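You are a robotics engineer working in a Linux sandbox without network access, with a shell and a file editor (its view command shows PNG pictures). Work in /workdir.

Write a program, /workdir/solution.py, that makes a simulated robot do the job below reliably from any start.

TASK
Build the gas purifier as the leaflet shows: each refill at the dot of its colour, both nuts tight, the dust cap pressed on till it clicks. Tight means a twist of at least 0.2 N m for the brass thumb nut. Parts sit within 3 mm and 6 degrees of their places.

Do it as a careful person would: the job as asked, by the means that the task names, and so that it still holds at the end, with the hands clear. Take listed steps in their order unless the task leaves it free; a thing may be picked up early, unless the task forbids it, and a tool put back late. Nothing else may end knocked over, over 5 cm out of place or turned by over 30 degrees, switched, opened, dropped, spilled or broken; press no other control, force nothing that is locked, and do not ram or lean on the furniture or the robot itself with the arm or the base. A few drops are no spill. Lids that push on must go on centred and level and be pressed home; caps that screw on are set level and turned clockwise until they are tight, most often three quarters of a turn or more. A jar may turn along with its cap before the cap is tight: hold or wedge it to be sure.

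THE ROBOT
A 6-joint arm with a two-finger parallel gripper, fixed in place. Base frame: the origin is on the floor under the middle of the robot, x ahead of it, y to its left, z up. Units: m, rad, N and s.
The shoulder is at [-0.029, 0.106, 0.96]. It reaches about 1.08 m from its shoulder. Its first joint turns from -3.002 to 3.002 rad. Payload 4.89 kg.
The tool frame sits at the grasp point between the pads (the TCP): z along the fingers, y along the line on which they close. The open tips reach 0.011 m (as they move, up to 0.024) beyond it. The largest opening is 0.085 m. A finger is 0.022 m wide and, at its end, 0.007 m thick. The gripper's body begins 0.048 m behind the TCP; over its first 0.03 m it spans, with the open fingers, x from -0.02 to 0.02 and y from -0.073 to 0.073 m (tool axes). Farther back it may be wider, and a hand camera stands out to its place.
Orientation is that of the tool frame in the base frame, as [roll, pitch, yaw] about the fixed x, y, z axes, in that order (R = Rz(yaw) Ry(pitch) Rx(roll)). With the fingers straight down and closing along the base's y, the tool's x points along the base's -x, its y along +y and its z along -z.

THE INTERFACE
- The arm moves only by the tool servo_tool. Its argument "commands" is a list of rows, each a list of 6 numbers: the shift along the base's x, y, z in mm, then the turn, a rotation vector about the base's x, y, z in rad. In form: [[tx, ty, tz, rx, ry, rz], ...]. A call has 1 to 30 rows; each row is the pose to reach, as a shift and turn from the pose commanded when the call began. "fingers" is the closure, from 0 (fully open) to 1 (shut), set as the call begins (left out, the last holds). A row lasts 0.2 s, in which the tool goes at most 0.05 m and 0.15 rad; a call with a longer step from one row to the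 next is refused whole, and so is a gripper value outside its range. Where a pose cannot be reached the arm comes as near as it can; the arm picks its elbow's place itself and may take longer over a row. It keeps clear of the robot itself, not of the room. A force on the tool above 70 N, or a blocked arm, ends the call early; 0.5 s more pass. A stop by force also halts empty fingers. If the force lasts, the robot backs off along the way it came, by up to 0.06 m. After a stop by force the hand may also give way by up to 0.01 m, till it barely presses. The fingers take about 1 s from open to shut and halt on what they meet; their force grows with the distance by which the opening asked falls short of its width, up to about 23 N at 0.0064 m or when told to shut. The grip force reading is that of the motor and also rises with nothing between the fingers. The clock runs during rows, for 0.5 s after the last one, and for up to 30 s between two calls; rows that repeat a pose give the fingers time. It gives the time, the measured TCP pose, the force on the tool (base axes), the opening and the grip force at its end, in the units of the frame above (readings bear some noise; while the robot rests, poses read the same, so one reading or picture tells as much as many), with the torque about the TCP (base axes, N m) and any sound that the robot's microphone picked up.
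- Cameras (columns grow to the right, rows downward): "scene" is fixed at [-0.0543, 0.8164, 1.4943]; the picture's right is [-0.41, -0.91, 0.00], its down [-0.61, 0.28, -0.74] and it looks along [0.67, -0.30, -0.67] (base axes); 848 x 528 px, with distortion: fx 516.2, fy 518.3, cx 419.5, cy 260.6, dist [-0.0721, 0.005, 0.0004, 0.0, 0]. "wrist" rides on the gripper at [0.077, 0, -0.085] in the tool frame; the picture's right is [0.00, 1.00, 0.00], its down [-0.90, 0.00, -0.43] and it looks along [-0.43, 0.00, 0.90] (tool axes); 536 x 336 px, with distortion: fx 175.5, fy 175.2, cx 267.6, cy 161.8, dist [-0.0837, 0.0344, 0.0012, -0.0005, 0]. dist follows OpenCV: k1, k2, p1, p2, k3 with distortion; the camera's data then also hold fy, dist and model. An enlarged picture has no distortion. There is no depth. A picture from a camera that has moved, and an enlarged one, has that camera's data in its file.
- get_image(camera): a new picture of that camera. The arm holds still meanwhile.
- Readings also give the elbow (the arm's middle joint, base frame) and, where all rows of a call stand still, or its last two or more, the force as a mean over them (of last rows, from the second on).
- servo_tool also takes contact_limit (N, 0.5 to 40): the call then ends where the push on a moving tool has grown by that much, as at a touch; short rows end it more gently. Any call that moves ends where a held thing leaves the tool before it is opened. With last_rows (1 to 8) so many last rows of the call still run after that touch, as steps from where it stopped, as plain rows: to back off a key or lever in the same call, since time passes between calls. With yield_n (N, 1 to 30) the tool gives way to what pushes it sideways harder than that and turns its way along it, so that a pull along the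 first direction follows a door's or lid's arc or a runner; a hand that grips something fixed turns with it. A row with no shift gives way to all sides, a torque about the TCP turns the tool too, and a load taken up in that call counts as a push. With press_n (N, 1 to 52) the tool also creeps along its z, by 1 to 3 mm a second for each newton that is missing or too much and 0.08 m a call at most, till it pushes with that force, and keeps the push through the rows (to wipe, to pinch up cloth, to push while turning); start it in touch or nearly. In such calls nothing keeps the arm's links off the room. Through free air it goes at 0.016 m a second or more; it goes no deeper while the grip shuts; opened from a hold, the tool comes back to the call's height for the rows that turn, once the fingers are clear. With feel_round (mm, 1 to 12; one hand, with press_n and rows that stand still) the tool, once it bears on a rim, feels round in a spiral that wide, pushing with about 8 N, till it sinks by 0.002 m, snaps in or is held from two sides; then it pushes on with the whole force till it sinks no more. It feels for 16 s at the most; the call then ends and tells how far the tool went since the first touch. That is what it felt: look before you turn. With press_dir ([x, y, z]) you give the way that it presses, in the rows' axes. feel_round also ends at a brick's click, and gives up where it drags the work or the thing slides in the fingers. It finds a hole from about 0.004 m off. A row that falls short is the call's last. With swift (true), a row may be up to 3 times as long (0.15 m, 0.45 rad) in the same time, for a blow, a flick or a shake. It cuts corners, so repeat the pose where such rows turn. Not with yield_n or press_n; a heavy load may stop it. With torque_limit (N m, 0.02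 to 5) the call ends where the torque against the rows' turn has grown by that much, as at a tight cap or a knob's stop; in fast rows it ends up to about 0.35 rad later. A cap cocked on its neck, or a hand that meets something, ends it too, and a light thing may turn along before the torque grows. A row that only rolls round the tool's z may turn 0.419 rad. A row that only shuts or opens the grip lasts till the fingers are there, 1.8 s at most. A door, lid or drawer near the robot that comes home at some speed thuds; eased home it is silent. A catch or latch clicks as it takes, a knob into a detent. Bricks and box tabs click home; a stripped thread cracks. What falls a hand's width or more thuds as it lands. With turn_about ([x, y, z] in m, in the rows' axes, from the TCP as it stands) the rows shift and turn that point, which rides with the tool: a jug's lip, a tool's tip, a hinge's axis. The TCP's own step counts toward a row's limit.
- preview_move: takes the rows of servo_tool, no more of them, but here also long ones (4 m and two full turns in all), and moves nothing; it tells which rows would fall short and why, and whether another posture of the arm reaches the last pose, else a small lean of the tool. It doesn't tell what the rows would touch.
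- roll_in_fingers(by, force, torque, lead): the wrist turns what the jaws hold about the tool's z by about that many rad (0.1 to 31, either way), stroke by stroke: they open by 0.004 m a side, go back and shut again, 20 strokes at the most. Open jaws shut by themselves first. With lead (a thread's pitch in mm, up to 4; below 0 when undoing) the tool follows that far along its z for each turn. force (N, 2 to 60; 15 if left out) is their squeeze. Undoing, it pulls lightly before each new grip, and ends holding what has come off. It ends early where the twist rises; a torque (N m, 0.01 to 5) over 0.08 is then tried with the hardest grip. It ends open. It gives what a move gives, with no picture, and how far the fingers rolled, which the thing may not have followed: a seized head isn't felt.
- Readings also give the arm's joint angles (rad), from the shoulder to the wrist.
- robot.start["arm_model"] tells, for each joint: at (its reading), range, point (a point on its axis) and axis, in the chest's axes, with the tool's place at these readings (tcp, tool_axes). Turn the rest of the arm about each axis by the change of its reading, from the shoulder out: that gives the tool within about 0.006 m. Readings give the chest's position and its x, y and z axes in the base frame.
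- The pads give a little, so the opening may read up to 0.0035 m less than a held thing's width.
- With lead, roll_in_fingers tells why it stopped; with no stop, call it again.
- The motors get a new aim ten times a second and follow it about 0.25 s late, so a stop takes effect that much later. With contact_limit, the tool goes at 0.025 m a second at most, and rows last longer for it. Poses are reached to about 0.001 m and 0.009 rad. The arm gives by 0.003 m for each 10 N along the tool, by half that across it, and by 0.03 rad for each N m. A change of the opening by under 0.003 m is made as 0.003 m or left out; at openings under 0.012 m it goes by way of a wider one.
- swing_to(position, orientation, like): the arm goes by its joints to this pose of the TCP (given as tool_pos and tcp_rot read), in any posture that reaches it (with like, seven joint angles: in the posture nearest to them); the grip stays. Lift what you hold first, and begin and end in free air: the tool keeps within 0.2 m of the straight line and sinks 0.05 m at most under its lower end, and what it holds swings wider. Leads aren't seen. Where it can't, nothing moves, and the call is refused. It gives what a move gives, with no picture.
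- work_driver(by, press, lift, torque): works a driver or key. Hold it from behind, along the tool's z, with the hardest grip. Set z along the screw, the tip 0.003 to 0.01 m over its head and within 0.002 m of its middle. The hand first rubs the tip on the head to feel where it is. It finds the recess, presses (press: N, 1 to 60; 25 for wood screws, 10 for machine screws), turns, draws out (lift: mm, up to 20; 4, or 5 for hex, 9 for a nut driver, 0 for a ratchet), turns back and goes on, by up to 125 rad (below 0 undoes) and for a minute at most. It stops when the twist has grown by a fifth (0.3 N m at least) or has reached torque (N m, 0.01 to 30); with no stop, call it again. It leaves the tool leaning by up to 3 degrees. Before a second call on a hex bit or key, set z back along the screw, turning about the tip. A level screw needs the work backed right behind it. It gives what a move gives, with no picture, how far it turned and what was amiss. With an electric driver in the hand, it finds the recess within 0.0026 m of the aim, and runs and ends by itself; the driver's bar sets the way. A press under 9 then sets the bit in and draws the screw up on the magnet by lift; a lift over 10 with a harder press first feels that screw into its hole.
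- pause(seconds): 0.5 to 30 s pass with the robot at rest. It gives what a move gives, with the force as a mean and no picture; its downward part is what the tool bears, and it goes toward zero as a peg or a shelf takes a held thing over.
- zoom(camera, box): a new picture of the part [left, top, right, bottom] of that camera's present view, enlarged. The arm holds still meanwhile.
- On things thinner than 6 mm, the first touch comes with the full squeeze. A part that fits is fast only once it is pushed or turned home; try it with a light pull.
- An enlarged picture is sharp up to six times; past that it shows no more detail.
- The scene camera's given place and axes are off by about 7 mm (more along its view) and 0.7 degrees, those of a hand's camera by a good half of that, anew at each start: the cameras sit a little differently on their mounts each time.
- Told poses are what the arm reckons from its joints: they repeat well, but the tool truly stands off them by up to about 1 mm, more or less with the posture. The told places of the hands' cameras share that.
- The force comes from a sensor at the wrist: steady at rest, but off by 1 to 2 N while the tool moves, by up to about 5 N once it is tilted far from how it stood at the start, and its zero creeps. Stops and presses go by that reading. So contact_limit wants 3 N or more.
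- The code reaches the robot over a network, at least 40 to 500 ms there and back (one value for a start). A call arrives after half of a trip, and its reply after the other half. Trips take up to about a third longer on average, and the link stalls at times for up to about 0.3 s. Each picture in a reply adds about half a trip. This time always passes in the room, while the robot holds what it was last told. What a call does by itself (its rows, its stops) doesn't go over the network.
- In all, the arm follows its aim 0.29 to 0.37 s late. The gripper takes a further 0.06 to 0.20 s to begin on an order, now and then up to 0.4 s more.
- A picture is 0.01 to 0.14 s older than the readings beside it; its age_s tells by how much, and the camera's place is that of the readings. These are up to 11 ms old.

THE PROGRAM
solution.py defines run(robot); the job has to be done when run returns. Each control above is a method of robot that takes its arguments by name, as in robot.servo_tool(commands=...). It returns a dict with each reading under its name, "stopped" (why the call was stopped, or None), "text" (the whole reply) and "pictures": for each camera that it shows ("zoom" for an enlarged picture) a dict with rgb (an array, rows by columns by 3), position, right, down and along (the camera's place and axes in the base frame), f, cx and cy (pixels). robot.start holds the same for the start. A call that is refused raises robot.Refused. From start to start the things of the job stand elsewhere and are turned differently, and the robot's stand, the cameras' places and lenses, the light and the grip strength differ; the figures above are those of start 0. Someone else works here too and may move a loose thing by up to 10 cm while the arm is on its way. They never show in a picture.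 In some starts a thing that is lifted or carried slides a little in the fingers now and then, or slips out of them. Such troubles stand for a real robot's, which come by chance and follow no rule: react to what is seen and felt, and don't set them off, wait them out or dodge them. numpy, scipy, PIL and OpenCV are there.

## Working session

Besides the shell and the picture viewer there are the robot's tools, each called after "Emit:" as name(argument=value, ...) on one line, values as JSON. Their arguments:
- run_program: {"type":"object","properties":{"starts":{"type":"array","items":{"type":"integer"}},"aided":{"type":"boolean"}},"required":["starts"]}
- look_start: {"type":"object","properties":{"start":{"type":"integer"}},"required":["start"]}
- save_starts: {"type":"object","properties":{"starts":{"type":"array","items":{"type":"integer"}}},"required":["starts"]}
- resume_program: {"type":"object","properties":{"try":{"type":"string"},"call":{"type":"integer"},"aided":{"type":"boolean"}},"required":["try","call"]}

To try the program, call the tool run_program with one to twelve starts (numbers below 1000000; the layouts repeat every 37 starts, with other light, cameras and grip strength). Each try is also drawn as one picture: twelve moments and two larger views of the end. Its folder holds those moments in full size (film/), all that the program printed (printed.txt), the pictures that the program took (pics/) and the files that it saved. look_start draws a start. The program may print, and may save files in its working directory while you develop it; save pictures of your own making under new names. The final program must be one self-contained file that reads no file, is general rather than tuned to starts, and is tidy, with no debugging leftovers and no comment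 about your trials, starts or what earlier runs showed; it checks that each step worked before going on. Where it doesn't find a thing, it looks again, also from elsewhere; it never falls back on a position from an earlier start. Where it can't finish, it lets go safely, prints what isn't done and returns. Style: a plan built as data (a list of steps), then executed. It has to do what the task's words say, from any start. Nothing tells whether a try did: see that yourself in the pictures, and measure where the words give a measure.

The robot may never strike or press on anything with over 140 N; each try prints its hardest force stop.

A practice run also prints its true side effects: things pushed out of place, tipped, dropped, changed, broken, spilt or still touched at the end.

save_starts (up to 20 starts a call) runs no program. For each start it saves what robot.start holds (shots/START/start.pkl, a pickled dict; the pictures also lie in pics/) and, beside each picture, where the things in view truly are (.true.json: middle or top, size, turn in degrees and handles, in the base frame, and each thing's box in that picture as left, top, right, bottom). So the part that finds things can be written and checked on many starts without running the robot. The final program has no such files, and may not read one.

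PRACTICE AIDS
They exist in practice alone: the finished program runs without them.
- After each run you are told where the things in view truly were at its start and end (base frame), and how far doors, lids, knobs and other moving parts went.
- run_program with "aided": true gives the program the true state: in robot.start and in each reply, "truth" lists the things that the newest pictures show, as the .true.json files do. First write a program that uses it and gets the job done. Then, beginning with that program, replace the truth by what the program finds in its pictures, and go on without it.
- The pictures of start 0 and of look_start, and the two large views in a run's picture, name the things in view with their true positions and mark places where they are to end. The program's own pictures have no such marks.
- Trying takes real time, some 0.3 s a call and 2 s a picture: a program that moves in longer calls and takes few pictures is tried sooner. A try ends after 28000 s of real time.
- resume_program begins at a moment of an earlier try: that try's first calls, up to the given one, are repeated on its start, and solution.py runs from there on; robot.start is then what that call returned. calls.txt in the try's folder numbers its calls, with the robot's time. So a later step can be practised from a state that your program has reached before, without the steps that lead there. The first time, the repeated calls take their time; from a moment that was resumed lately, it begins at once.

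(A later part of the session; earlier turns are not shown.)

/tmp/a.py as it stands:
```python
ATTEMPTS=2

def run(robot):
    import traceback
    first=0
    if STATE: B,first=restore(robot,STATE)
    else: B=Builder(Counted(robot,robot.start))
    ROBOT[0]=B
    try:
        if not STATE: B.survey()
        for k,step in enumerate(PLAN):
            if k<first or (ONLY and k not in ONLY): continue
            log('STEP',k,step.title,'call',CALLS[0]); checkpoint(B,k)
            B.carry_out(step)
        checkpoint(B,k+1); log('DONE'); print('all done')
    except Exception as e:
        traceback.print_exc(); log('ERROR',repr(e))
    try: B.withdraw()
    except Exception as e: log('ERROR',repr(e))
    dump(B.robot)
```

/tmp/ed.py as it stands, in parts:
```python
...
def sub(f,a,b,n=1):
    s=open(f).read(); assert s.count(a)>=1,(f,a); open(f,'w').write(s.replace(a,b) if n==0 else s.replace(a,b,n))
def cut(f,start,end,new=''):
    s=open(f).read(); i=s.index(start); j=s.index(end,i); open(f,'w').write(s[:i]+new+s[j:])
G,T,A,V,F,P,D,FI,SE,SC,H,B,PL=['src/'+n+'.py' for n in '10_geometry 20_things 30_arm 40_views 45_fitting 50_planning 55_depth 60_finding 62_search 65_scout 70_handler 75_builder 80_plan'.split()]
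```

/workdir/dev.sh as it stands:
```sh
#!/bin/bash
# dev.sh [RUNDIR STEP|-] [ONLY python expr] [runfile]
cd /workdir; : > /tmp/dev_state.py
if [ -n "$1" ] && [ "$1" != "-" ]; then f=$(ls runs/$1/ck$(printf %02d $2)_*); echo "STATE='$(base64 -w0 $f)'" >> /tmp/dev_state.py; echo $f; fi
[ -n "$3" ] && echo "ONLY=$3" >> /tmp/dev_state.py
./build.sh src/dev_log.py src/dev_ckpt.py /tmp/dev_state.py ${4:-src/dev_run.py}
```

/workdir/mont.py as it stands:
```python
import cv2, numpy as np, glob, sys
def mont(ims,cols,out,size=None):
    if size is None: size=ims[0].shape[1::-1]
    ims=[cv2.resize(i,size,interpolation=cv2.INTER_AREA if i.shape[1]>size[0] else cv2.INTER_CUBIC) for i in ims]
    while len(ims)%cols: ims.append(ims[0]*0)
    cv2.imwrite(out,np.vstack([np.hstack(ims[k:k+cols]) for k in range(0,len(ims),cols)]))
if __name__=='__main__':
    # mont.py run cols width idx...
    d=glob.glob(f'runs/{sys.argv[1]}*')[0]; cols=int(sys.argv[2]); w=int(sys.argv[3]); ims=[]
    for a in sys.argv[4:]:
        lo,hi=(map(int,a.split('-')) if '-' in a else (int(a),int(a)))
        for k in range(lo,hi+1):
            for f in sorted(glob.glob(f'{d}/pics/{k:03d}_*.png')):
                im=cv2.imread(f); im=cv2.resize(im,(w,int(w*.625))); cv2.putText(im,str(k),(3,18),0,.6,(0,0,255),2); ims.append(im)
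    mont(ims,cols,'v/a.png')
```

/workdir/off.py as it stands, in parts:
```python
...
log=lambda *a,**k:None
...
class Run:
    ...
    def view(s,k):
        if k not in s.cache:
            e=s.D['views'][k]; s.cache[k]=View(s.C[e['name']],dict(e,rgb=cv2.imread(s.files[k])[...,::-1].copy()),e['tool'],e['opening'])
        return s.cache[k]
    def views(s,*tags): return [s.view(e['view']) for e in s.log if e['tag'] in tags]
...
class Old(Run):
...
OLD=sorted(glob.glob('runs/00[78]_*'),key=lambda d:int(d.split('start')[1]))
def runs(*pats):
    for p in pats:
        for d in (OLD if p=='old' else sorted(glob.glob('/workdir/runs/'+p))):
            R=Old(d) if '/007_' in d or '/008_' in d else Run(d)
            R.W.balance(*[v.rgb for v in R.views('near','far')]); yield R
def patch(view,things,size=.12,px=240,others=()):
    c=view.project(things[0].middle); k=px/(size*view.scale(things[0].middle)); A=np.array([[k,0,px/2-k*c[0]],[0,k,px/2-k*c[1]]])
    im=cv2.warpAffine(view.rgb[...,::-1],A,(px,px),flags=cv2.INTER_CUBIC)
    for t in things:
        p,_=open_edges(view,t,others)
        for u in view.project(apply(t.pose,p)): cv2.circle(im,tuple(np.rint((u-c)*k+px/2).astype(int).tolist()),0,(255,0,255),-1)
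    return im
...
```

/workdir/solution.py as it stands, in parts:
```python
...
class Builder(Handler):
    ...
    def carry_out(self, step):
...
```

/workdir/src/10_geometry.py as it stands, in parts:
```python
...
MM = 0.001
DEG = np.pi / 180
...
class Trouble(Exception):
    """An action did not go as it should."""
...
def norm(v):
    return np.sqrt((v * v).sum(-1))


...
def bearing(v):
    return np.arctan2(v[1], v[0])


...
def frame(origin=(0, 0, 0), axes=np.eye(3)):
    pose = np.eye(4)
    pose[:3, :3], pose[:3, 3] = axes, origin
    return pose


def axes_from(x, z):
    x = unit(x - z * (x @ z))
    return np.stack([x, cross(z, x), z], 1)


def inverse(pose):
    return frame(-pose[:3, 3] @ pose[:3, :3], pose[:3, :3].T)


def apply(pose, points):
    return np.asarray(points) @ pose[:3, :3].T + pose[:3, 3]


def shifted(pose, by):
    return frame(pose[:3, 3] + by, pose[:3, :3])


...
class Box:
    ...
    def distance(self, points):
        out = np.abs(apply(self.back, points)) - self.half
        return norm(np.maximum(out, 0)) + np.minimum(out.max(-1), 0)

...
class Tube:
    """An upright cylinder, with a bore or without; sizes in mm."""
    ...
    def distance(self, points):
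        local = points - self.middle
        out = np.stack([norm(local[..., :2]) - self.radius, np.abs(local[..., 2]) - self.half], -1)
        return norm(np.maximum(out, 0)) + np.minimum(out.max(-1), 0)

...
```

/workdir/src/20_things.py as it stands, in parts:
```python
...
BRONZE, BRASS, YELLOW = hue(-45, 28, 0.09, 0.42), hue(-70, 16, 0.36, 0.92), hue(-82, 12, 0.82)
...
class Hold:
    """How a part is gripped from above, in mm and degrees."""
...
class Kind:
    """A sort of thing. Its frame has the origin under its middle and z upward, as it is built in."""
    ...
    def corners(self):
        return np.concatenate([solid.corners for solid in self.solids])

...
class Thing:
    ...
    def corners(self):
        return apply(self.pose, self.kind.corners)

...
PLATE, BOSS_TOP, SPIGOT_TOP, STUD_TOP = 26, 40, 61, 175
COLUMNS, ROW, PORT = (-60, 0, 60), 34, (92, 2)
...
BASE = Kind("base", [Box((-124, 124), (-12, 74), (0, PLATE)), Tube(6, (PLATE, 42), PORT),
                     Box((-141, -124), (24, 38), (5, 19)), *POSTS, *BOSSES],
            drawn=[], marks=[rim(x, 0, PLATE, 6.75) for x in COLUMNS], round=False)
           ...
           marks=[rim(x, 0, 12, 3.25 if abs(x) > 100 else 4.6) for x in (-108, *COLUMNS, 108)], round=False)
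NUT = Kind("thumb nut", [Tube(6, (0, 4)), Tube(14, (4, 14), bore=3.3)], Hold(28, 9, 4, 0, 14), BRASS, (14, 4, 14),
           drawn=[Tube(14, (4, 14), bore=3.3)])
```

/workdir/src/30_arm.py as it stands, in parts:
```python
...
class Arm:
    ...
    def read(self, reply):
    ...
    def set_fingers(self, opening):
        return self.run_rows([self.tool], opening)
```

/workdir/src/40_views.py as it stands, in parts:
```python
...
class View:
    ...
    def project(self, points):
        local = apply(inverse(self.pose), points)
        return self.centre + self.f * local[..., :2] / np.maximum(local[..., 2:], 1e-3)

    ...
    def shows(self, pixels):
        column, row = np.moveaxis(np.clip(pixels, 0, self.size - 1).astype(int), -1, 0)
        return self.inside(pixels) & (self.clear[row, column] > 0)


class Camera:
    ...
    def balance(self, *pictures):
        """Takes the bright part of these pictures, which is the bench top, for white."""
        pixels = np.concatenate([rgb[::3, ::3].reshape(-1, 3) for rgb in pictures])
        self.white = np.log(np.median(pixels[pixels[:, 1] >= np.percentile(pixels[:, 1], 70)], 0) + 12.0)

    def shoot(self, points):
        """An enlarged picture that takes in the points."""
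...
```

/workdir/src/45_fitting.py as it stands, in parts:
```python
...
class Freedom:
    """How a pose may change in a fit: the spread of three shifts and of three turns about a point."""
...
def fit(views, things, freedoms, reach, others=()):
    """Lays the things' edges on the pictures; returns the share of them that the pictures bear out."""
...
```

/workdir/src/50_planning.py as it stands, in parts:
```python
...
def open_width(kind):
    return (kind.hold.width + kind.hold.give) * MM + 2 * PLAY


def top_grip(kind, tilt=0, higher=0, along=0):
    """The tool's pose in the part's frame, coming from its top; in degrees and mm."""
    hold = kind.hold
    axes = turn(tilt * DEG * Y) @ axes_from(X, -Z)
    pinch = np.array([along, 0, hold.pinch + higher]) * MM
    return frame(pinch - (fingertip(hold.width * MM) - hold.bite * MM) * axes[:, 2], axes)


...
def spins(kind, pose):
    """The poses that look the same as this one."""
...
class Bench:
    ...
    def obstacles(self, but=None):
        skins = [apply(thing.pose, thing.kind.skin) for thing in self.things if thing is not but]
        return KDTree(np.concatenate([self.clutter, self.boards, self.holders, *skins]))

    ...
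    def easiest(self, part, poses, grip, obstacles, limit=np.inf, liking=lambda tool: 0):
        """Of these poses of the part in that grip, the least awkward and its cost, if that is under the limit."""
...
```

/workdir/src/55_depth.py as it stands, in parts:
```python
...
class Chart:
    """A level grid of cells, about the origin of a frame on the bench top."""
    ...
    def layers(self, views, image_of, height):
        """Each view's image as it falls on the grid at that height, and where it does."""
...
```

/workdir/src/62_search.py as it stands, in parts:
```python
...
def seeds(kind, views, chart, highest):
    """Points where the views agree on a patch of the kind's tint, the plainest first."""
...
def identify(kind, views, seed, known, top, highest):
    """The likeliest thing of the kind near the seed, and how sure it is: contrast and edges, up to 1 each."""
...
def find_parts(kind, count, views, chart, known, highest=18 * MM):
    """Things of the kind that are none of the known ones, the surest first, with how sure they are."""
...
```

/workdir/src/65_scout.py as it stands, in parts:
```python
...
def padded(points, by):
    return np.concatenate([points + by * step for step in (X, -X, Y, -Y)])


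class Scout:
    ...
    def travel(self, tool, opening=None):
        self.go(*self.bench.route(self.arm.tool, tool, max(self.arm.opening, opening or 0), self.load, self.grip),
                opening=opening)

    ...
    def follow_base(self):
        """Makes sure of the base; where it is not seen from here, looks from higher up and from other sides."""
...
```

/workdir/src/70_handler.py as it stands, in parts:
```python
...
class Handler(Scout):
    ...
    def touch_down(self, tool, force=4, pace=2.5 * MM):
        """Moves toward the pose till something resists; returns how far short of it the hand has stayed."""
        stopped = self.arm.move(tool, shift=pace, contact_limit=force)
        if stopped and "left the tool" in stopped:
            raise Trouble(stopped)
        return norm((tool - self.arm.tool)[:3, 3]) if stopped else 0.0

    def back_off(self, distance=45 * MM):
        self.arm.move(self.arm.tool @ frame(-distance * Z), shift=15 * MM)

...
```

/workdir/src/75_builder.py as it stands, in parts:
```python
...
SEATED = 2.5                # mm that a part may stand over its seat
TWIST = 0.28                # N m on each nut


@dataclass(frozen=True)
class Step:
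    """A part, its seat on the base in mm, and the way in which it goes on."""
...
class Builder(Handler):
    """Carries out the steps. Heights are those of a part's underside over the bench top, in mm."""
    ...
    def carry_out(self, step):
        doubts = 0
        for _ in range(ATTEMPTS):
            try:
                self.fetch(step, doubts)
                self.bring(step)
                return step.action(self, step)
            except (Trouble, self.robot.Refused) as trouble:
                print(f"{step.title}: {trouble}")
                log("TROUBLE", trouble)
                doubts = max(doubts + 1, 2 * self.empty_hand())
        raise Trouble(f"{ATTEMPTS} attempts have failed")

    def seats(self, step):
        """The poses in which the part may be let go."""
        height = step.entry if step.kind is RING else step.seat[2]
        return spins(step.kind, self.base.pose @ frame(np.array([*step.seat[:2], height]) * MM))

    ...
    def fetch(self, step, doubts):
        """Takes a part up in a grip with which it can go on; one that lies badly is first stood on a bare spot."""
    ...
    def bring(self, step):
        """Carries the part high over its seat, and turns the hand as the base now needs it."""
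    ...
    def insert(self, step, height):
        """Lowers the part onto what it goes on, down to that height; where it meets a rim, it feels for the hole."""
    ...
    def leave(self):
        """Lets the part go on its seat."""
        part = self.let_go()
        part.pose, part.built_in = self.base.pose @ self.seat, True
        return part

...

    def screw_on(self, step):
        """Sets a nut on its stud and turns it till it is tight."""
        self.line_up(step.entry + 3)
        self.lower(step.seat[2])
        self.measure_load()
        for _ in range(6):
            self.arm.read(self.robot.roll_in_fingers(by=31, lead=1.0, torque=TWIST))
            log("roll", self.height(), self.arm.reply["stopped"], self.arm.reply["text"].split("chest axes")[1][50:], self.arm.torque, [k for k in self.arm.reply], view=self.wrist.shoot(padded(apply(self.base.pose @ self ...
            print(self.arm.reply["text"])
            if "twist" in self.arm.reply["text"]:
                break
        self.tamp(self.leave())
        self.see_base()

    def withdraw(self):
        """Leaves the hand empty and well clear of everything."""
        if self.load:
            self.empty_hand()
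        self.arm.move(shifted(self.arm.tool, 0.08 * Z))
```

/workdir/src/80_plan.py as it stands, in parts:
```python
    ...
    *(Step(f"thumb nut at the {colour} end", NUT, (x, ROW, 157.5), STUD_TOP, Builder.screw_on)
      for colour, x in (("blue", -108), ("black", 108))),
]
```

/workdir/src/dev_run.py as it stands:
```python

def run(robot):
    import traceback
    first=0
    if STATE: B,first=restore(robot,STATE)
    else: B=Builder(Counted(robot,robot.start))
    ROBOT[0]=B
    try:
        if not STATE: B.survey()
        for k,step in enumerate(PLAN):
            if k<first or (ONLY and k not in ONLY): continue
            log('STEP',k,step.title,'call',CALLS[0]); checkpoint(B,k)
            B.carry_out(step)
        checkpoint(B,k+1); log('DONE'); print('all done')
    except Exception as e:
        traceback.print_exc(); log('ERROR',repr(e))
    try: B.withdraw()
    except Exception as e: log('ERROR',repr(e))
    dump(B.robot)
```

View /workdir/v/a.png

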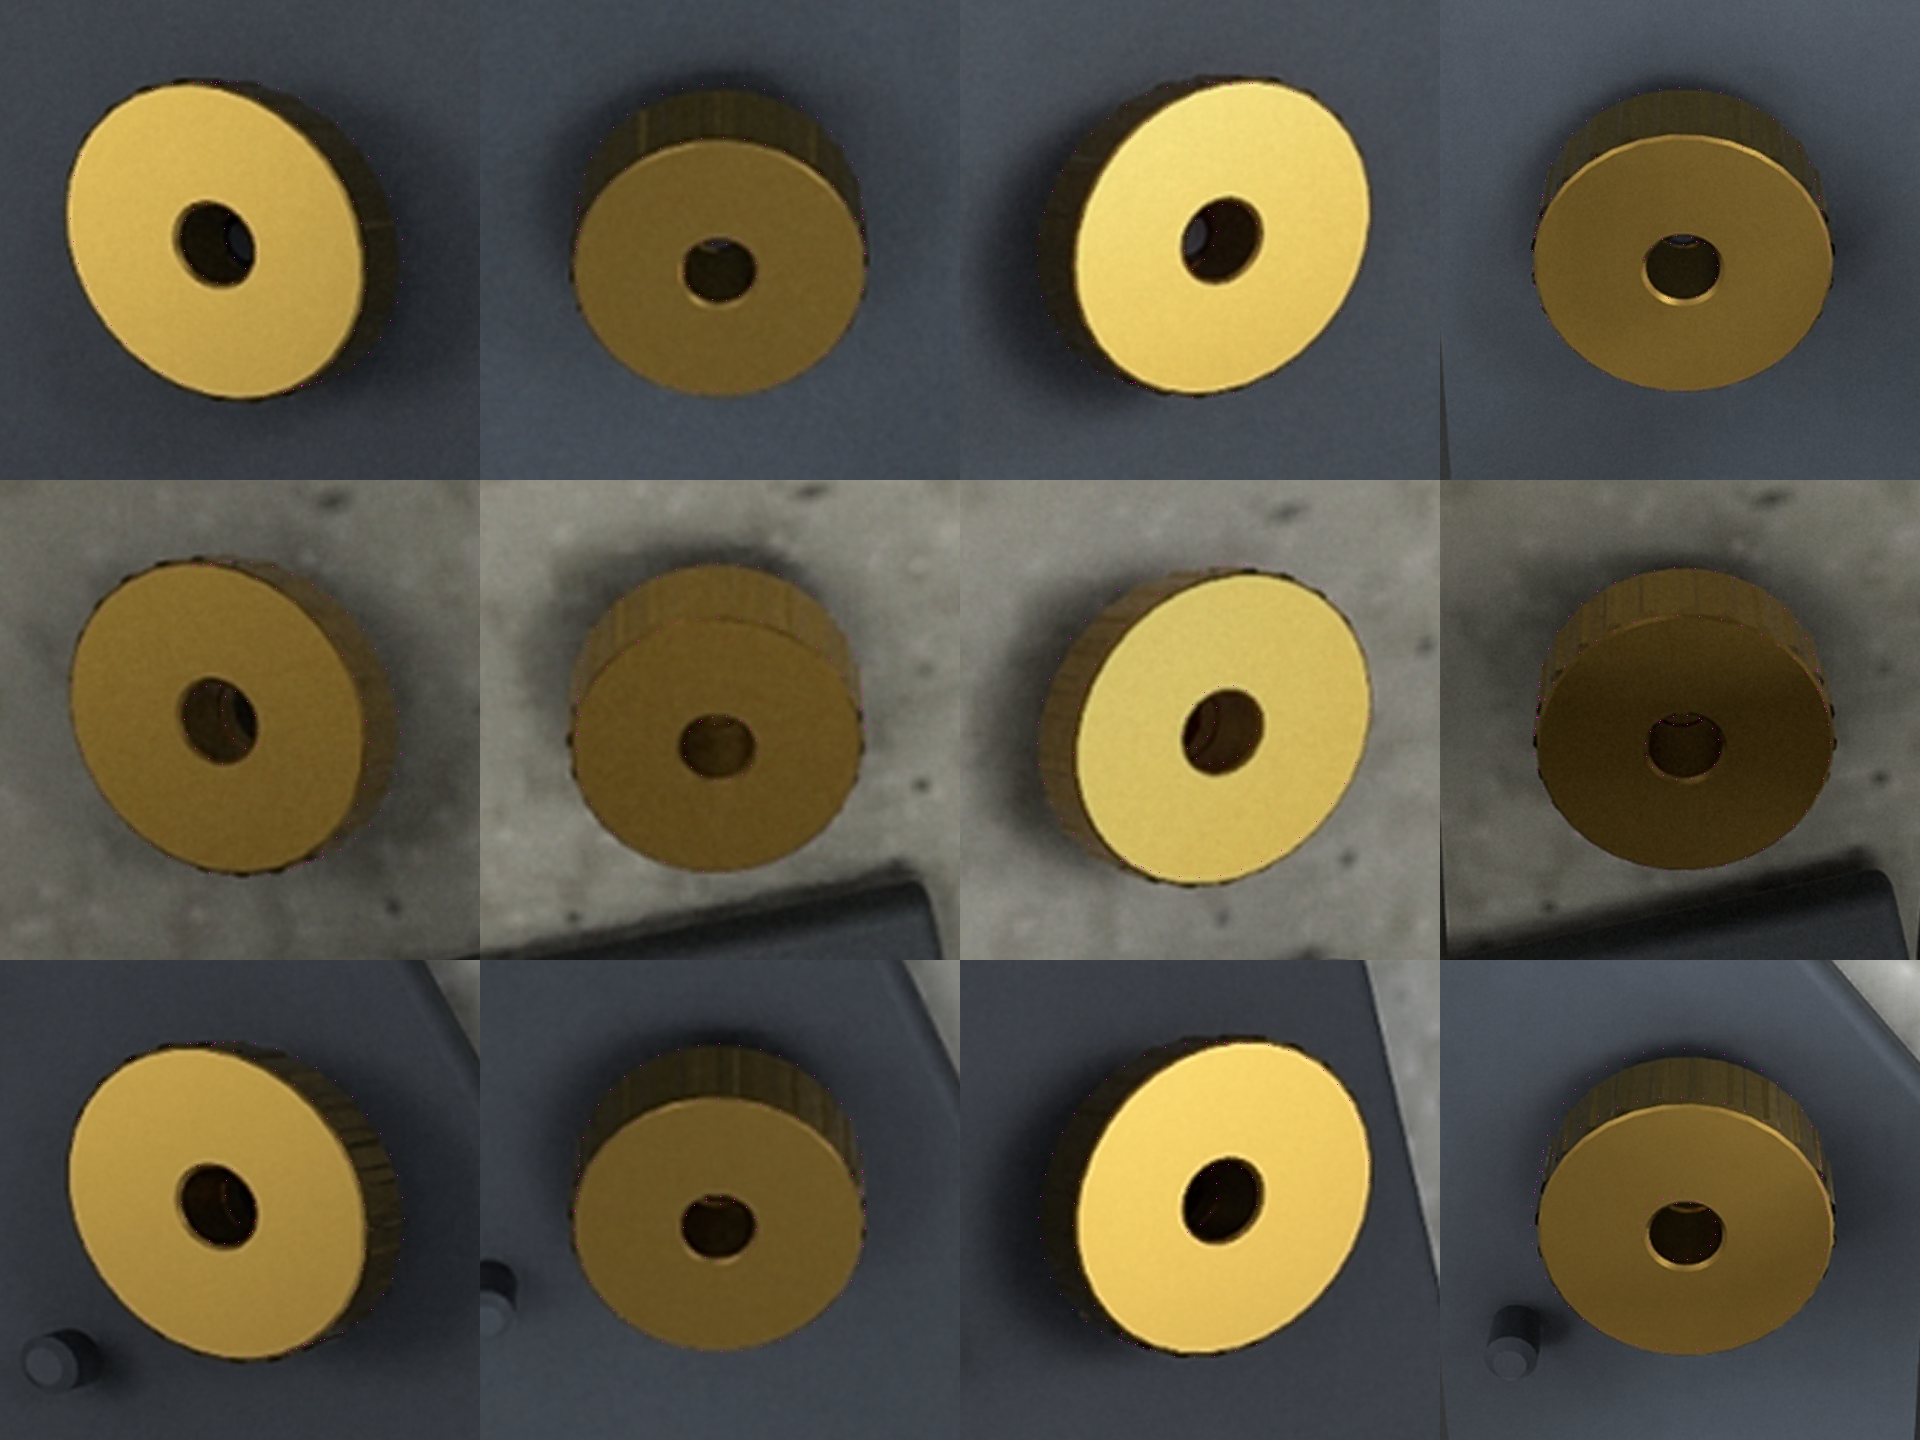

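```bash
cd /workdir && cat > v/e.py <<'E'
exec(open('/workdir/v/ed.py').read())
cut(T,'NUT = Kind(','drawn=[Tube(14, (4, 14), bore=3.3)])','XXX')
E
grep -n "NUT = " -A2 src/20_things.py; cat v/ed.py; python3 - <<'E'
import re
s=open('/workdir/src/20_things.py').read()
i=s.index('NUT = Kind(')
s=s[:i]+'''NUT = Kind("thumb nut", [Tube(6, (0, 4)), Tube(13.5, (4, 14), bore=3.4)], Hold(26.8, 9, 4, 0, 14), BRASS, (13.5, 4, 14),
           drawn=[Tube(13.45, (4.4, 13.9), bore=3.4)])
'''
open('/workdir/src/20_things.py','w').write(s)
E
cat > v/t.py <<'E'
exec(open('/workdir/off.py').read())
for run in ('043_start12','043_start16','043_start7'):
    R=Run(run); base=None
    for e in R.log:
        if e['tag']=='base': base=e['things'][0][1]
        if e['tag'] in('roll',) or (e['tag']=='load' and e['things'][0][0]=='thumb nut'):
            v=R.view(e['view']); b=dict(e['all'])['base']; t=inverse(b)@v.tool
            s=''
            if e['tag']=='roll':
                best=(0,None)
                for z in (157.5,161,164.5):
                    n=Thing(NUT,b@frame(np.array([np.sign(t[0,3])*108,34,z])*MM))
                    sh=[fit([v],[n],[Freedom(n,(3*MM,3*MM,3*MM,0,0,0),n.middle)],3*MM) for _ in range(2)][-1]
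                    if sh>best[0]: best=(sh,(inverse(b)@n.pose)[:3,3]/MM)
                s=str((round(best[0],2),np.round(best[1],1)))
            print(run,e['tag'],e['view'],np.round(t[:3,3]/MM,1),'yaw',round(bearing(t[:3,0])/DEG),'tilt',round(np.arccos(-t[2,2])/DEG,1),round(R.D['views'][e['view']]['opening']/MM,1),s)
E
timeout 300 python3 v/t.py
```

```text
156:NUT = Kind("thumb nut", [Tube(6, (0, 4)), Tube(14, (4, 14), bore=3.3)], Hold(28, 9, 4, 0, 14), BRASS, (14, 4, 14),
157-           drawn=[Tube(14, (4, 14), bore=3.3)])
import os; os.chdir('/workdir')
def sub(f,a,b,n=1):
    s=open(f).read(); assert s.count(a)>=1,(f,a); open(f,'w').write(s.replace(a,b) if n==0 else s.replace(a,b,n))
def cut(f,start,end,new=''):
    s=open(f).read(); i=s.index(start); j=s.index(end,i); open(f,'w').write(s[:i]+new+s[j:])
G,T,A,V,F,P,D,FI,SE,SC,H,B,PL=['src/'+n+'.py' for n in '10_geometry 20_things 30_arm 40_views 45_fitting 50_planning 55_depth 60_finding 62_search 65_scout 70_handler 75_builder 80_plan'.split()]
043_start12 load 66 [-107.4   -6.   233.8] yaw -100 tilt 0.4 26.4 
043_start12 load 67 [-107.7   32.4  218.2] yaw -100 tilt 0.4 26.4 
043_start12 load 69 [-108.2   32.   194.2] yaw -100 tilt 4.0 26.4 
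043_start12 roll 70 [-108.7   32.2  193.1] yaw 20 tilt 3.3 39.2 (0.86, array([-107.3,   33.1,  161.4]))
043_start12 roll 71 [-107.9   32.7  192.4] yaw 21 tilt 3.3 39.2 (0.87, array([-107.1,   33.1,  158.6]))
043_start12 roll 72 [-108.    32.4  192.2] yaw 114 tilt 3.3 39.2 (0.87, array([-107.4,   34.5,  158.4]))
043_start12 load 79 [108.3  -4.7 234.2] yaw -100 tilt 0.1 26.4 
043_start12 load 80 [108.3  34.2 215.7] yaw -100 tilt 0.1 26.4 
043_start12 load 82 [108.1  32.6 204.1] yaw -100 tilt 4.9 26.4 
043_start12 roll 83 [107.9  32.  203.9] yaw -160 tilt 4.9 0.0 (0.89, array([107.2,  34.1, 166.6]))
043_start12 roll 84 [108.   31.9 203.9] yaw -160 tilt 4.9 0.0 (0.89, array([107.3,  34. , 166.5]))
043_start12 roll 85 [108.   31.9 203.9] yaw -160 tilt 4.9 0.0 (0.89, array([107.3,  34.1, 166.5]))
043_start12 roll 86 [108.   31.9 203.9] yaw -160 tilt 4.9 0.0 (0.89, array([107.2,  34. , 166.6]))
043_start12 roll 87 [108.   31.9 203.9] yaw -160 tilt 4.9 0.0 (0.89, array([107.3,  34.1, 166.5]))
043_start12 roll 88 [108.   31.9 203.9] yaw -160 tilt 4.9 0.0 (0.89, array([107.3,  34.1, 166.5]))
043_start16 load 40 [-108.5   -6.9  233.4] yaw -80 tilt 0.2 26.9 
043_start16 load 41 [-107.9   33.6  215.7] yaw -81 tilt 0.2 26.9 
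043_start16 load 43 [-107.6   33.4  194.5] yaw -80 tilt 4.9 26.4 
043_start16 roll 44 [-107.2   32.2  192.1] yaw 170 tilt 4.1 40.3 (0.88, array([-106.9,   34.2,  161.8]))
043_start16 roll 45 [-107.9   33.4  189.5] yaw 169 tilt 4.1 40.3 (0.88, array([-107.1,   34.3,  159.2]))
043_start16 roll 46 [-107.7   31.9  188.8] yaw -85 tilt 4.3 39.6 (0.9, array([-108.6,   34.8,  158.1]))
043_start16 load 53 [107.6  -6.  234.2] yaw -90 tilt 0.3 26.4 
043_start16 load 54 [108.5  33.8 214.4] yaw -90 tilt 0.4 26.4 
043_start16 load 56 [108.1  35.4 193.1] yaw -90 tilt 0.3 26.4 
043_start16 roll 57 [108.6  33.7 191.2] yaw 160 tilt 0.6 40.3 (0.92, array([109.3,  34. , 162.5]))
043_start16 roll 58 [108.5  33.3 189.9] yaw 160 tilt 0.5 39.6 (0.96, array([109.4,  33.8, 159.8]))
043_start16 roll 59 [108.6  33.5 189.9] yaw -83 tilt 0.7 39.6 (0.91, array([107.6,  34.4, 158.7]))
043_start16 roll 60 [108.5  33.3 189.9] yaw -87 tilt 0.6 39.6 (0.89, array([107.7,  34.5, 158.7]))
043_start7 load 33 [-107.8   -6.5  233.9] yaw -90 tilt 0.3 26.7 
043_start7 load 34 [-108.3   32.9  216.5] yaw -89 tilt 0.6 26.7 
043_start7 load 36 [-107.2   33.4  201. ] yaw -89 tilt 0.3 26.7 
043_start7 roll 37 [-107.5   31.4  209.2] yaw -20 tilt 0.6 0.0 (0.9, array([-106.7,   33.2,  166.8]))
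043_start7 roll 38 [-107.5   31.4  209.2] yaw -20 tilt 0.6 0.0 (0.88, array([-106.7,   33.2,  166.9]))
043_start7 roll 39 [-107.5   31.4  209.2] yaw -20 tilt 0.6 0.0 (0.9, array([-106.7,   33.2,  166.8]))
043_start7 roll 40 [-107.5   31.4  209.2] yaw -20 tilt 0.6 0.0 (0.9, array([-106.7,   33.1,  166.9]))
043_start7 roll 41 [-107.5   31.4  209.2] yaw -20 tilt 0.6 0.0 (0.9, array([-106.7,   33.2,  166.8]))
043_start7 roll 42 [-107.5   31.4  209.2] yaw -20 tilt 0.6 0.0 (0.9, array([-106.7,   33.2,  166.8]))
043_start7 load 54 [-107.8   -5.9  234.7] yaw -90 tilt 0.2 26.7 
043_start7 load 55 [-107.7   33.3  215.5] yaw -90 tilt 0.7 26.7 
043_start7 load 57 [-107.6   34.7  209.6] yaw -90 tilt 0.2 26.7 
043_start7 roll 58 [-106.4   34.5  210. ] yaw 159 tilt 0.7 40.7 (0.45, array([-106.5,   33.8,  161.8]))
043_start7 roll 59 [-107.5   34.6  209.2] yaw 159 tilt 0.7 40.5 (0.46, array([-109.7,   34.9,  159.1]))
043_start7 roll 60 [-107.6   34.1  210.6] yaw 159 tilt 0.9 39.2 (0.44, array([-109.4,   35.1,  167.7]))
043_start7 roll 61 [-108.6   33.9  211.5] yaw 158 tilt 0.8 40.5 (0.48, array([-108.9,   34.9,  166.8]))
043_start7 roll 62 [-109.4   33.5  211. ] yaw 158 tilt 1.3 40.5 (0.5, array([-109.2,   34.9,  167.1]))
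043_start7 roll 63 [-108.    32.6  212. ] yaw 158 tilt 1.7 39.2 (0.49, array([-109.5,   35. ,  167.9]))
```

```bash
cd /workdir && cat > v/e.py <<'E'
exec(open('/workdir/v/ed.py').read())
cut(B,'    def screw_on(self, step):','    def withdraw(self):','''    def see_nut(self, nut):
        """Takes up where the nut is on its stud; returns how far over its seat it stands, or None if it is not there."""
        view, tries = self.wrist.shoot(padded(nut.corners, 15 * MM)), []
        for up in range(0, 20, 4):
            seen = Thing(NUT, shifted(self.base.pose @ self.seat, up * MM * Z))
            tries.append((fit([view], [seen], [Freedom(seen, (1 * MM, 1 * MM, 3 * MM, 0, 0, 0), seen.middle)], 3 * MM), seen.pose))
        share, pose = max(tries, key=lambda pair: pair[0])
        log("nut", share, (inverse(self.base.pose) @ pose)[:3, 3] / MM, (inverse(self.base.pose) @ self.arm.tool)[:3, 3] / MM, view=view, things=[Thing(NUT, pose)])
        if share < 0.55:
            return None
        nut.pose = pose
        return (pose - self.base.pose @ self.seat)[2, 3] / MM

    def come_to_nut(self, nut):
        """Brings the open fingers over the nut on its stud, and makes sure that it is there."""
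        grip = top_grip(NUT)
        for _ in range(2):
            seat, _ = self.bench.easiest(nut, spins(NUT, self.base.pose @ self.seat), grip,
                                         self.bench.obstacles(nut), liking=self.blindness)
            if seat is None:
                raise Trouble("there is no room for the hand at the thumb nut")
            self.travel(shifted(seat @ grip, 35 * MM * Z), open_width(NUT))
            if self.see_nut(nut) is not None:
                return
            self.follow_base()
        nut.built_in = False
        raise Trouble("the thumb nut is not on its stud")

    def screw_on(self, step):
        """Sets a nut on its stud, unless one is there, and turns it till it is down on the bar and tight."""
        if self.load:
            self.insert(step, step.entry - 6)
            self.leave()
        nut, self.seat = self.built_in(step), frame(np.array(step.seat) * MM)
        self.come_to_nut(nut)
        for _ in range(8):
            place = np.r_[nut.pose[:2, 3], (self.base.pose @ self.seat @ top_grip(NUT))[2, 3]]
            self.touch_down(frame(place, axes_from(self.arm.tool[:3, 0], -Z)), 6, 5 * MM)
            tight = "twist" in (self.arm.read(self.robot.roll_in_fingers(by=31, lead=PITCH, torque=TWIST)) or "")
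            log("roll", self.arm.reply["stopped"], self.arm.reply["text"].split("chest axes")[1][50:], self.arm.torque, self.arm.opening / MM)
            self.arm.set_fingers(open_width(NUT))
            proud = self.see_nut(nut)
            if proud is None:
                raise Trouble("the thumb nut is out of sight")
            if tight and proud < SEATED + 1:
                return self.back_off()
            if tight:       # it binds on the way down
                self.arm.read(self.robot.roll_in_fingers(by=-4))
        raise Trouble("the thumb nut does not come tight")

''')
sub(B,'''                self.fetch(step, doubts)
                self.bring(step)
''','''                if not self.built_in(step):
                    self.fetch(step, doubts)
                    self.bring(step)
''')
sub(B,'''    def seats(self, step):''','''    def built_in(self, step):
        """The part that is on the step's seat, or None."""
        seat = apply(self.base.pose, np.array(step.seat) * MM + step.kind.middle)
        return next((thing for thing in self.bench.things
                     if thing.kind is step.kind and thing.built_in and norm(thing.middle - seat) < 25 * MM), None)

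    def seats(self, step):''')
sub(B,'''TWIST = 0.28                # N m on each nut
''','''TWIST = 0.28                # N m on each nut
PITCH = 1.0                 # mm, of the studs' thread
''')
sub(PL,'''      for colour, x in (("blue", -108), ("black", 108))),
''','''      for colour, x in (("blue", -108), ("black", 108))),
    Step("first thumb nut still tight", NUT, (-108, ROW, 157.5), STUD_TOP, Builder.screw_on),
''')
E
python3 v/e.py; cat > v/t.py <<'E'
exec(open('/workdir/off.py').read())
for R in runs('old'):
    vs=R.views('near','far'); z=R.zone; z[2,3]-=0; ch=Chart(z,(0.62,0.33))
    f=find_parts(NUT,2,vs,ch,[R.base])[:2]
    print(R.n,[(round(s,2),round((t.corners[:,2].min()-z[2,3])/MM),round(np.arccos(t.pose[2,2])/DEG)) for s,t in f],flush=True)
E
timeout 550 python3 v/t.py
```

```text
6 [(np.float64(1.8), 7, 0), (np.float64(0.72), 1, 90)]
8 [(np.float64(1.85), 5, 0)]
11 [(np.float64(1.86), 8, 0), (np.float64(0.87), 0, 90)]
12 [(np.float64(1.84), 6, 0), (np.float64(1.81), 7, 0)]
13 [(np.float64(1.82), 1, 0), (np.float64(1.77), 7, 0)]
14 [(np.float64(1.78), 7, 0), (np.float64(1.64), 7, 0)]
15 [(np.float64(1.79), 7, 0)]
21 [(np.float64(1.81), 6, 0), (np.float64(1.81), 6, 0)]
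23 [(np.float64(1.82), 6, 0), (np.float64(1.81), 6, 0)]
24 [(np.float64(1.81), 2, 0), (np.float64(1.79), 7, 0)]
27 [(np.float64(1.72), 8, 0), (np.float64(1.7), 8, 0)]
29 [(np.float64(1.77), 3, 0), (np.float64(1.76), 7, 0)]
31 [(np.float64(1.74), 9, 0), (np.float64(1.73), 9, 0)]
32 [(np.float64(1.67), 10, 0)]
```

```bash
cd /workdir && cat > v/t.py <<'E'
exec(open('/workdir/off.py').read())
ims=[]
for d in OLD:
    if int(d.split('start')[1]) not in (6,8,11,15,32): continue
    R=Old(d); R.W.balance(*[v.rgb for v in R.views('near','far')])
    vs=R.views('near','far'); z=R.zone; ch=Chart(z,(0.62,0.33))
    S=[s for s in seeds(NUT,vs,ch,18*MM) if BASE.distance(apply(inverse(R.base.pose),s))>4*MM][:8]
    for s in S:
        near=[v for v in vs if v.shows(v.project(s))]
        v=min(near,key=lambda v:norm(v.eye-s)); su,t=identify(NUT,near,s,[R.base],z[2,3],18*MM)
        t=t or Thing(NUT,frame(s))
        im=patch(v,[t],.08,240); cv2.putText(im,'%d %.2f %d'%(R.n,su,np.arccos(t.pose[2,2])/DEG),(3,18),0,.6,(0,0,255),2); ims.append(im)
    ims+=[np.zeros((240,240,3),np.uint8)]*(8-len(S))
mont(ims,8,'v/a.png')
E
timeout 550 python3 v/t.py
```

```text
(no output)
```

View /workdir/v/a.png

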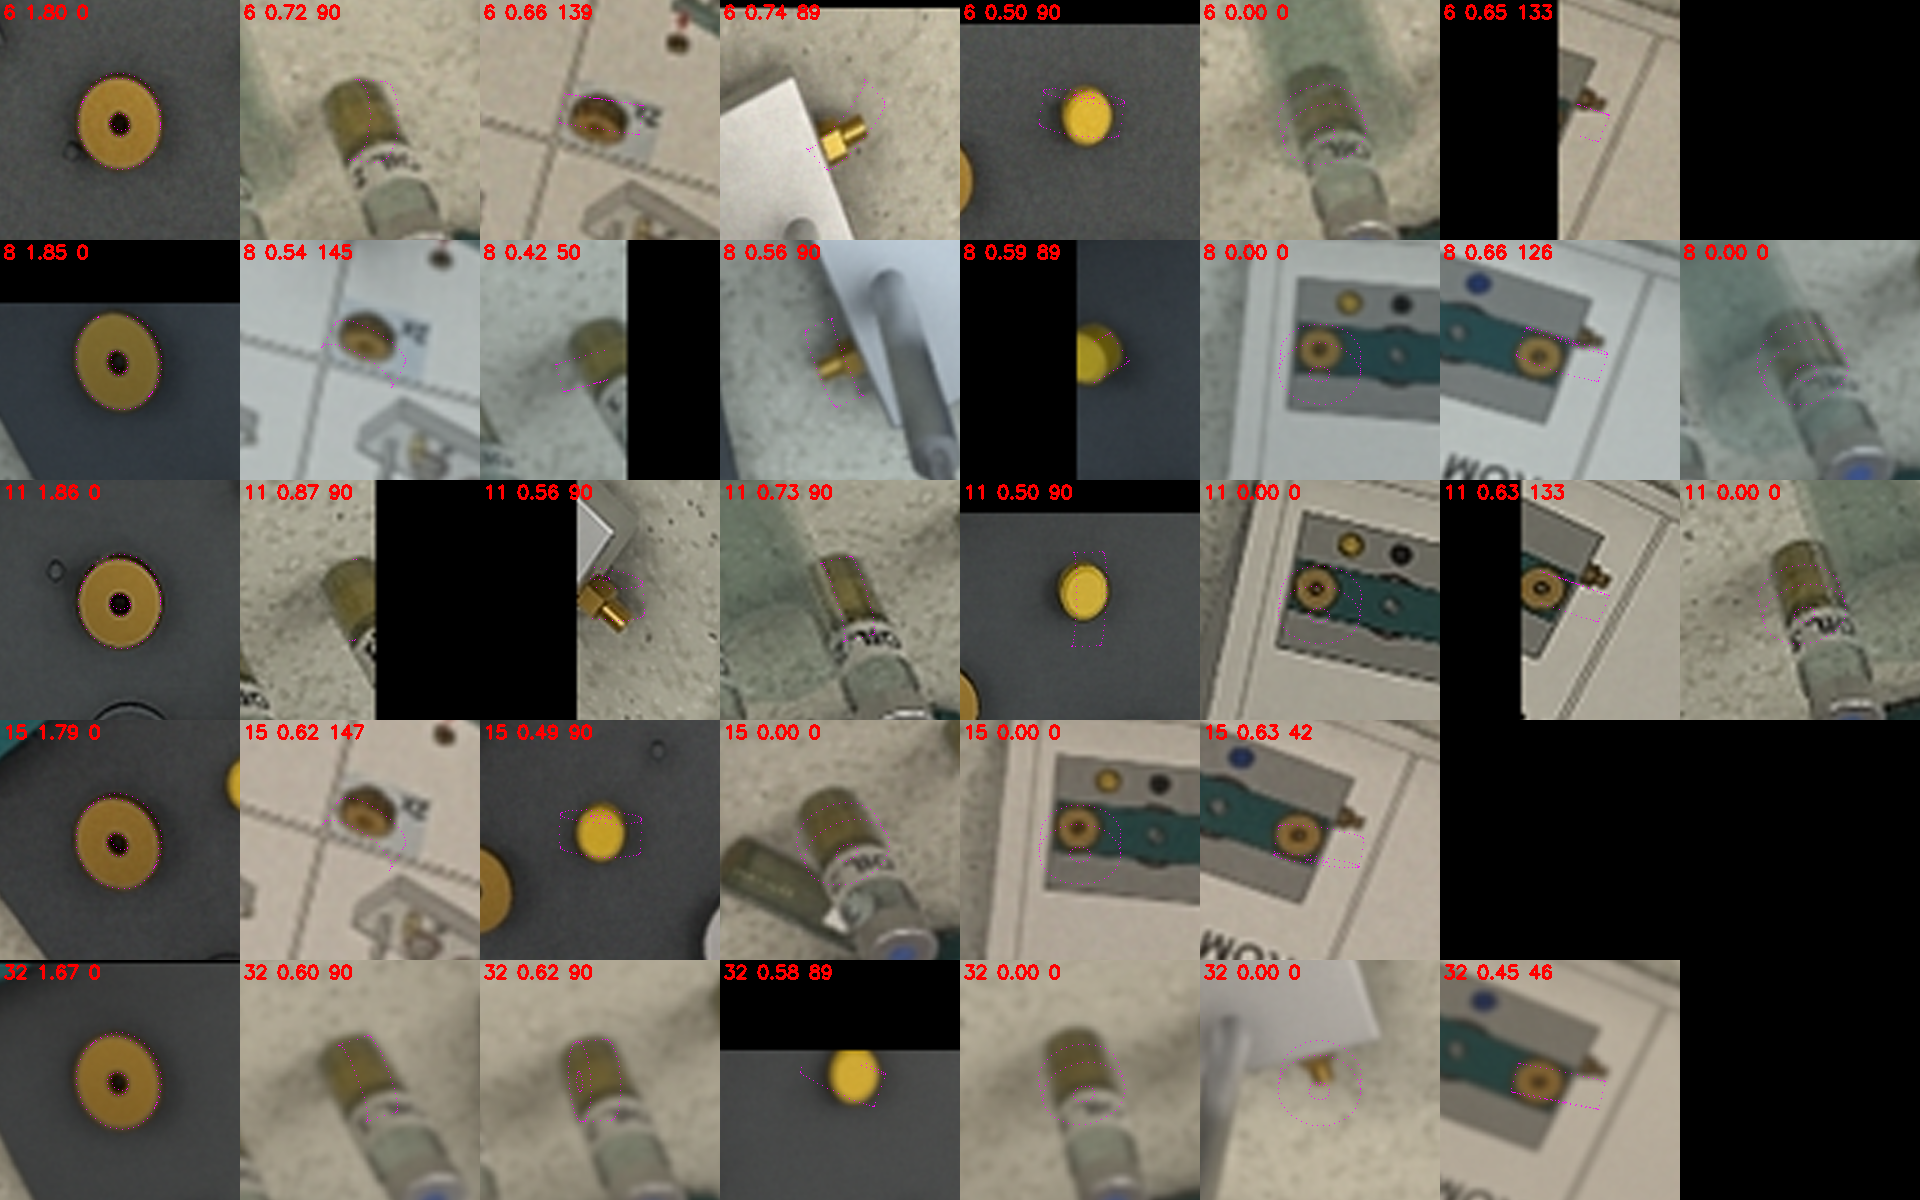

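```bash
cd /workdir && cat > v/t.py <<'E'
exec(open('/workdir/off.py').read())
ims=[]
for d in OLD:
    if int(d.split('start')[1]) not in (6,8,11,15,32,13): continue
    R=Old(d); R.W.balance(*[v.rgb for v in R.views('near','far')])
    vs=R.views('near','far'); z=R.zone; ch=Chart(z,(0.62,0.33),1.3*MM)
    L=[ch.layers(vs,lambda v:v.rgb[...,c].astype(np.float32),12*MM) for c in (2,1,0)]
    val=np.stack([l[0] for l in L],-1); sh=L[0][1]>0.9
    val[~sh]=np.nan
    import warnings; warnings.simplefilter('ignore')
    im=np.nan_to_num(np.nanmedian(val,0)).astype(np.uint8)[::-1].copy(); cv2.putText(im,str(R.n),(3,28),0,1,(0,0,255),2); ims.append(im)
mont(ims,2,'v/a.png')
E
timeout 550 python3 v/t.py
```

```text
(no output)
```

View /workdir/v/a.png

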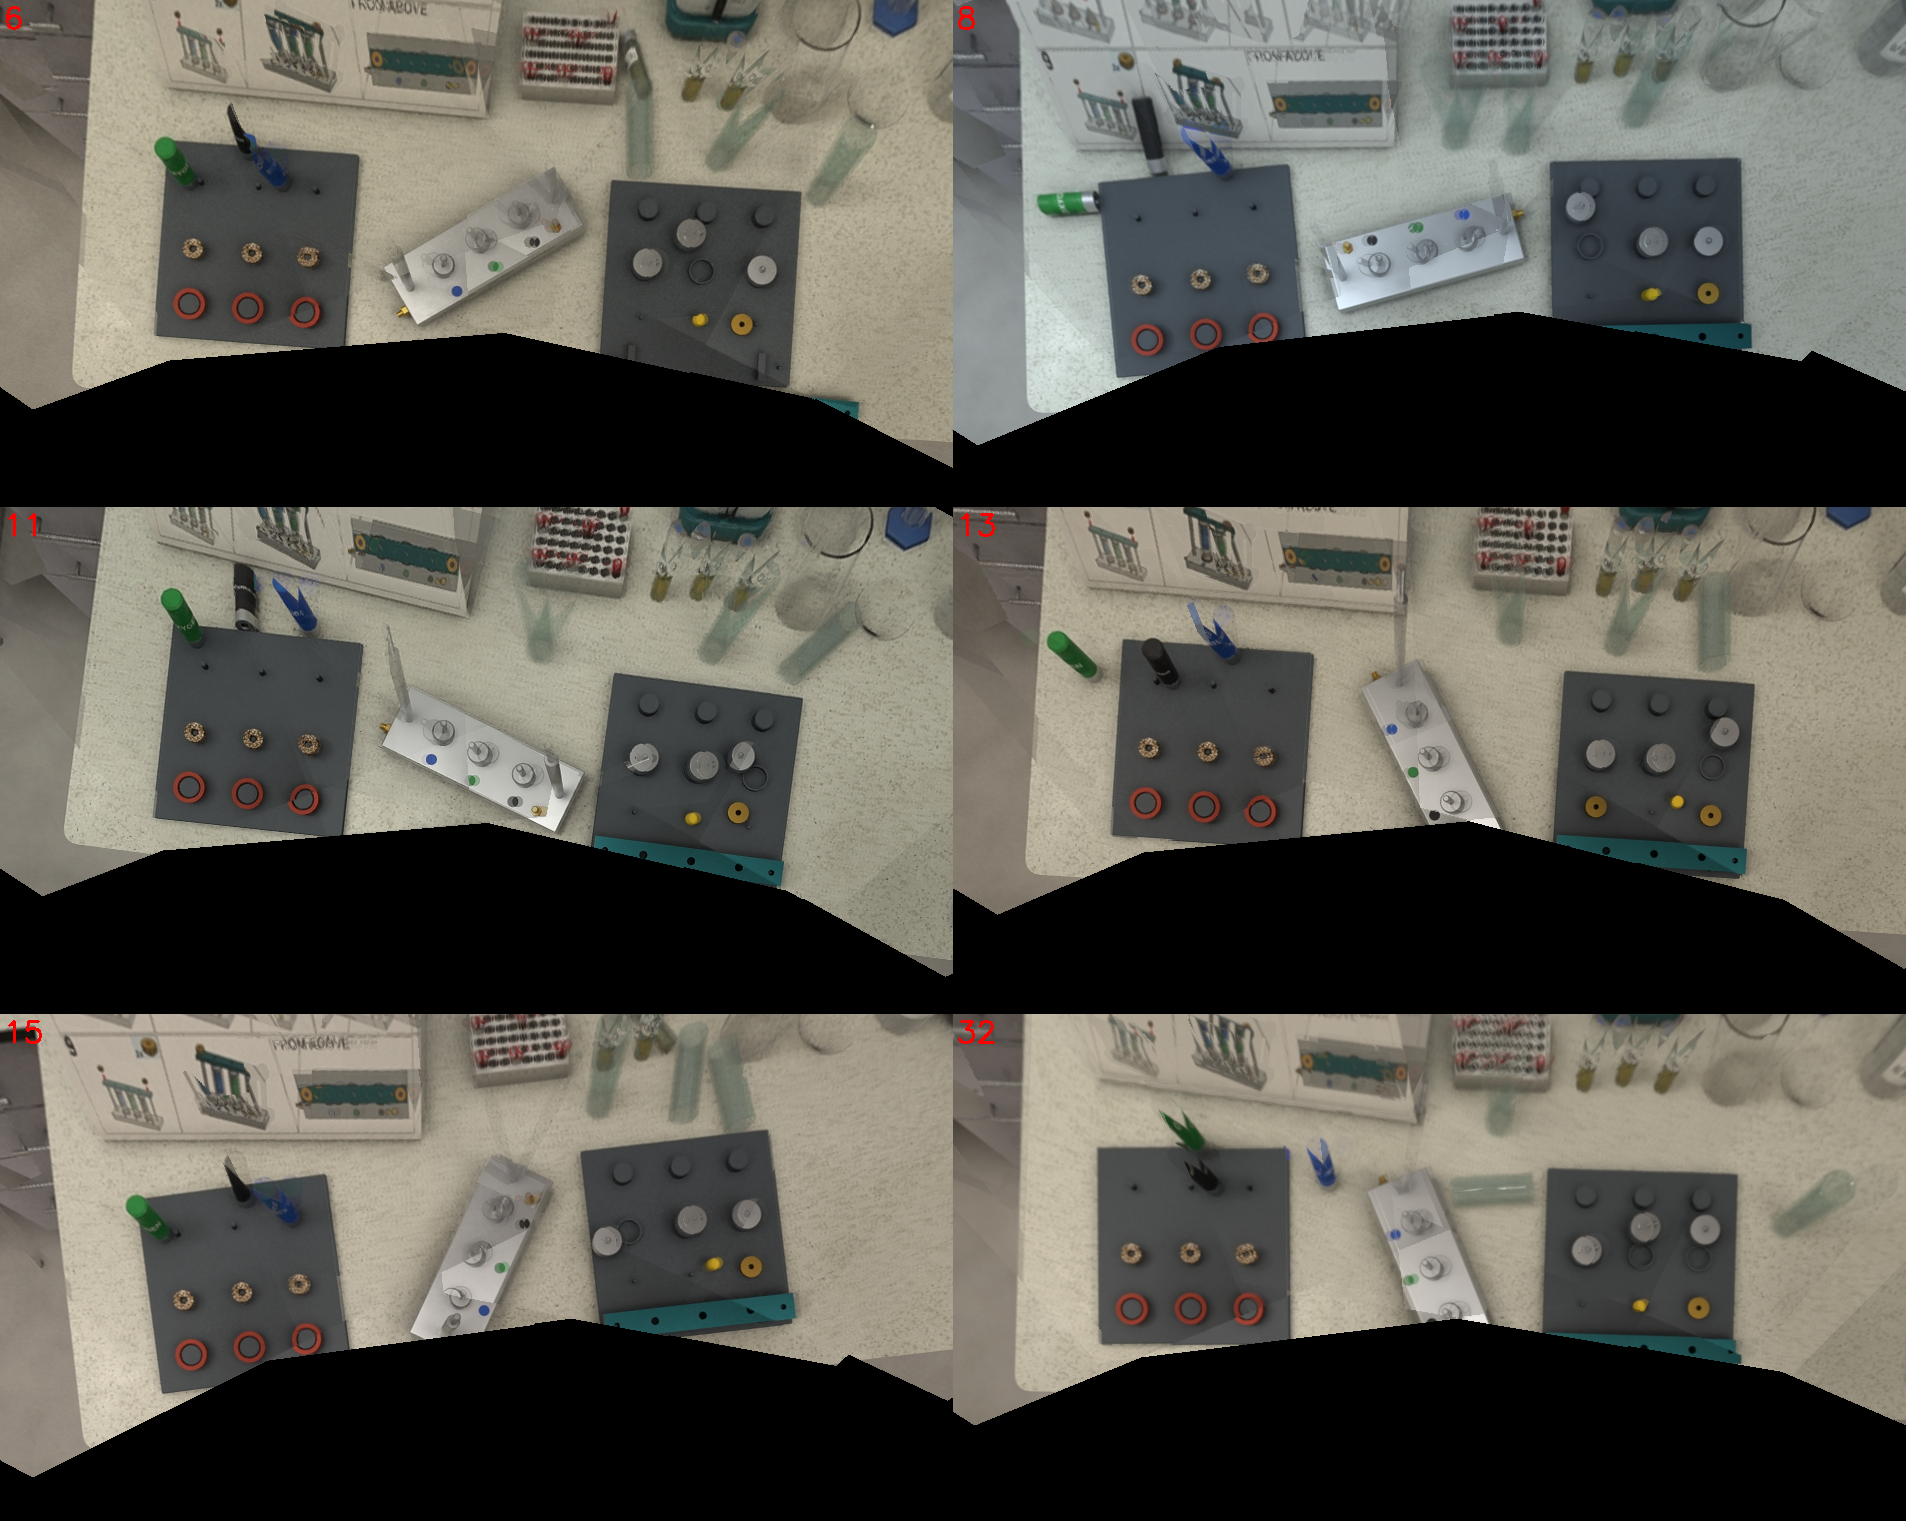

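```bash
cd /workdir && python3 - <<'E'
exec(open('/workdir/v/ed.py').read())
sub('src/dev_run.py','''            B.carry_out(step)
''','''            try: B.carry_out(step)
            except Trouble as e: print('FAILED',step.title,e); log('FAILED',step.title,e)
''')
E
echo "ATTEMPTS=4" > /tmp/a.py; cat src/dev_run.py >> /tmp/a.py; ./dev.sh - - "" /tmp/a.py; python3 -m pyflakes solution.py 2>/dev/null | head
```

```text
(no output)
```

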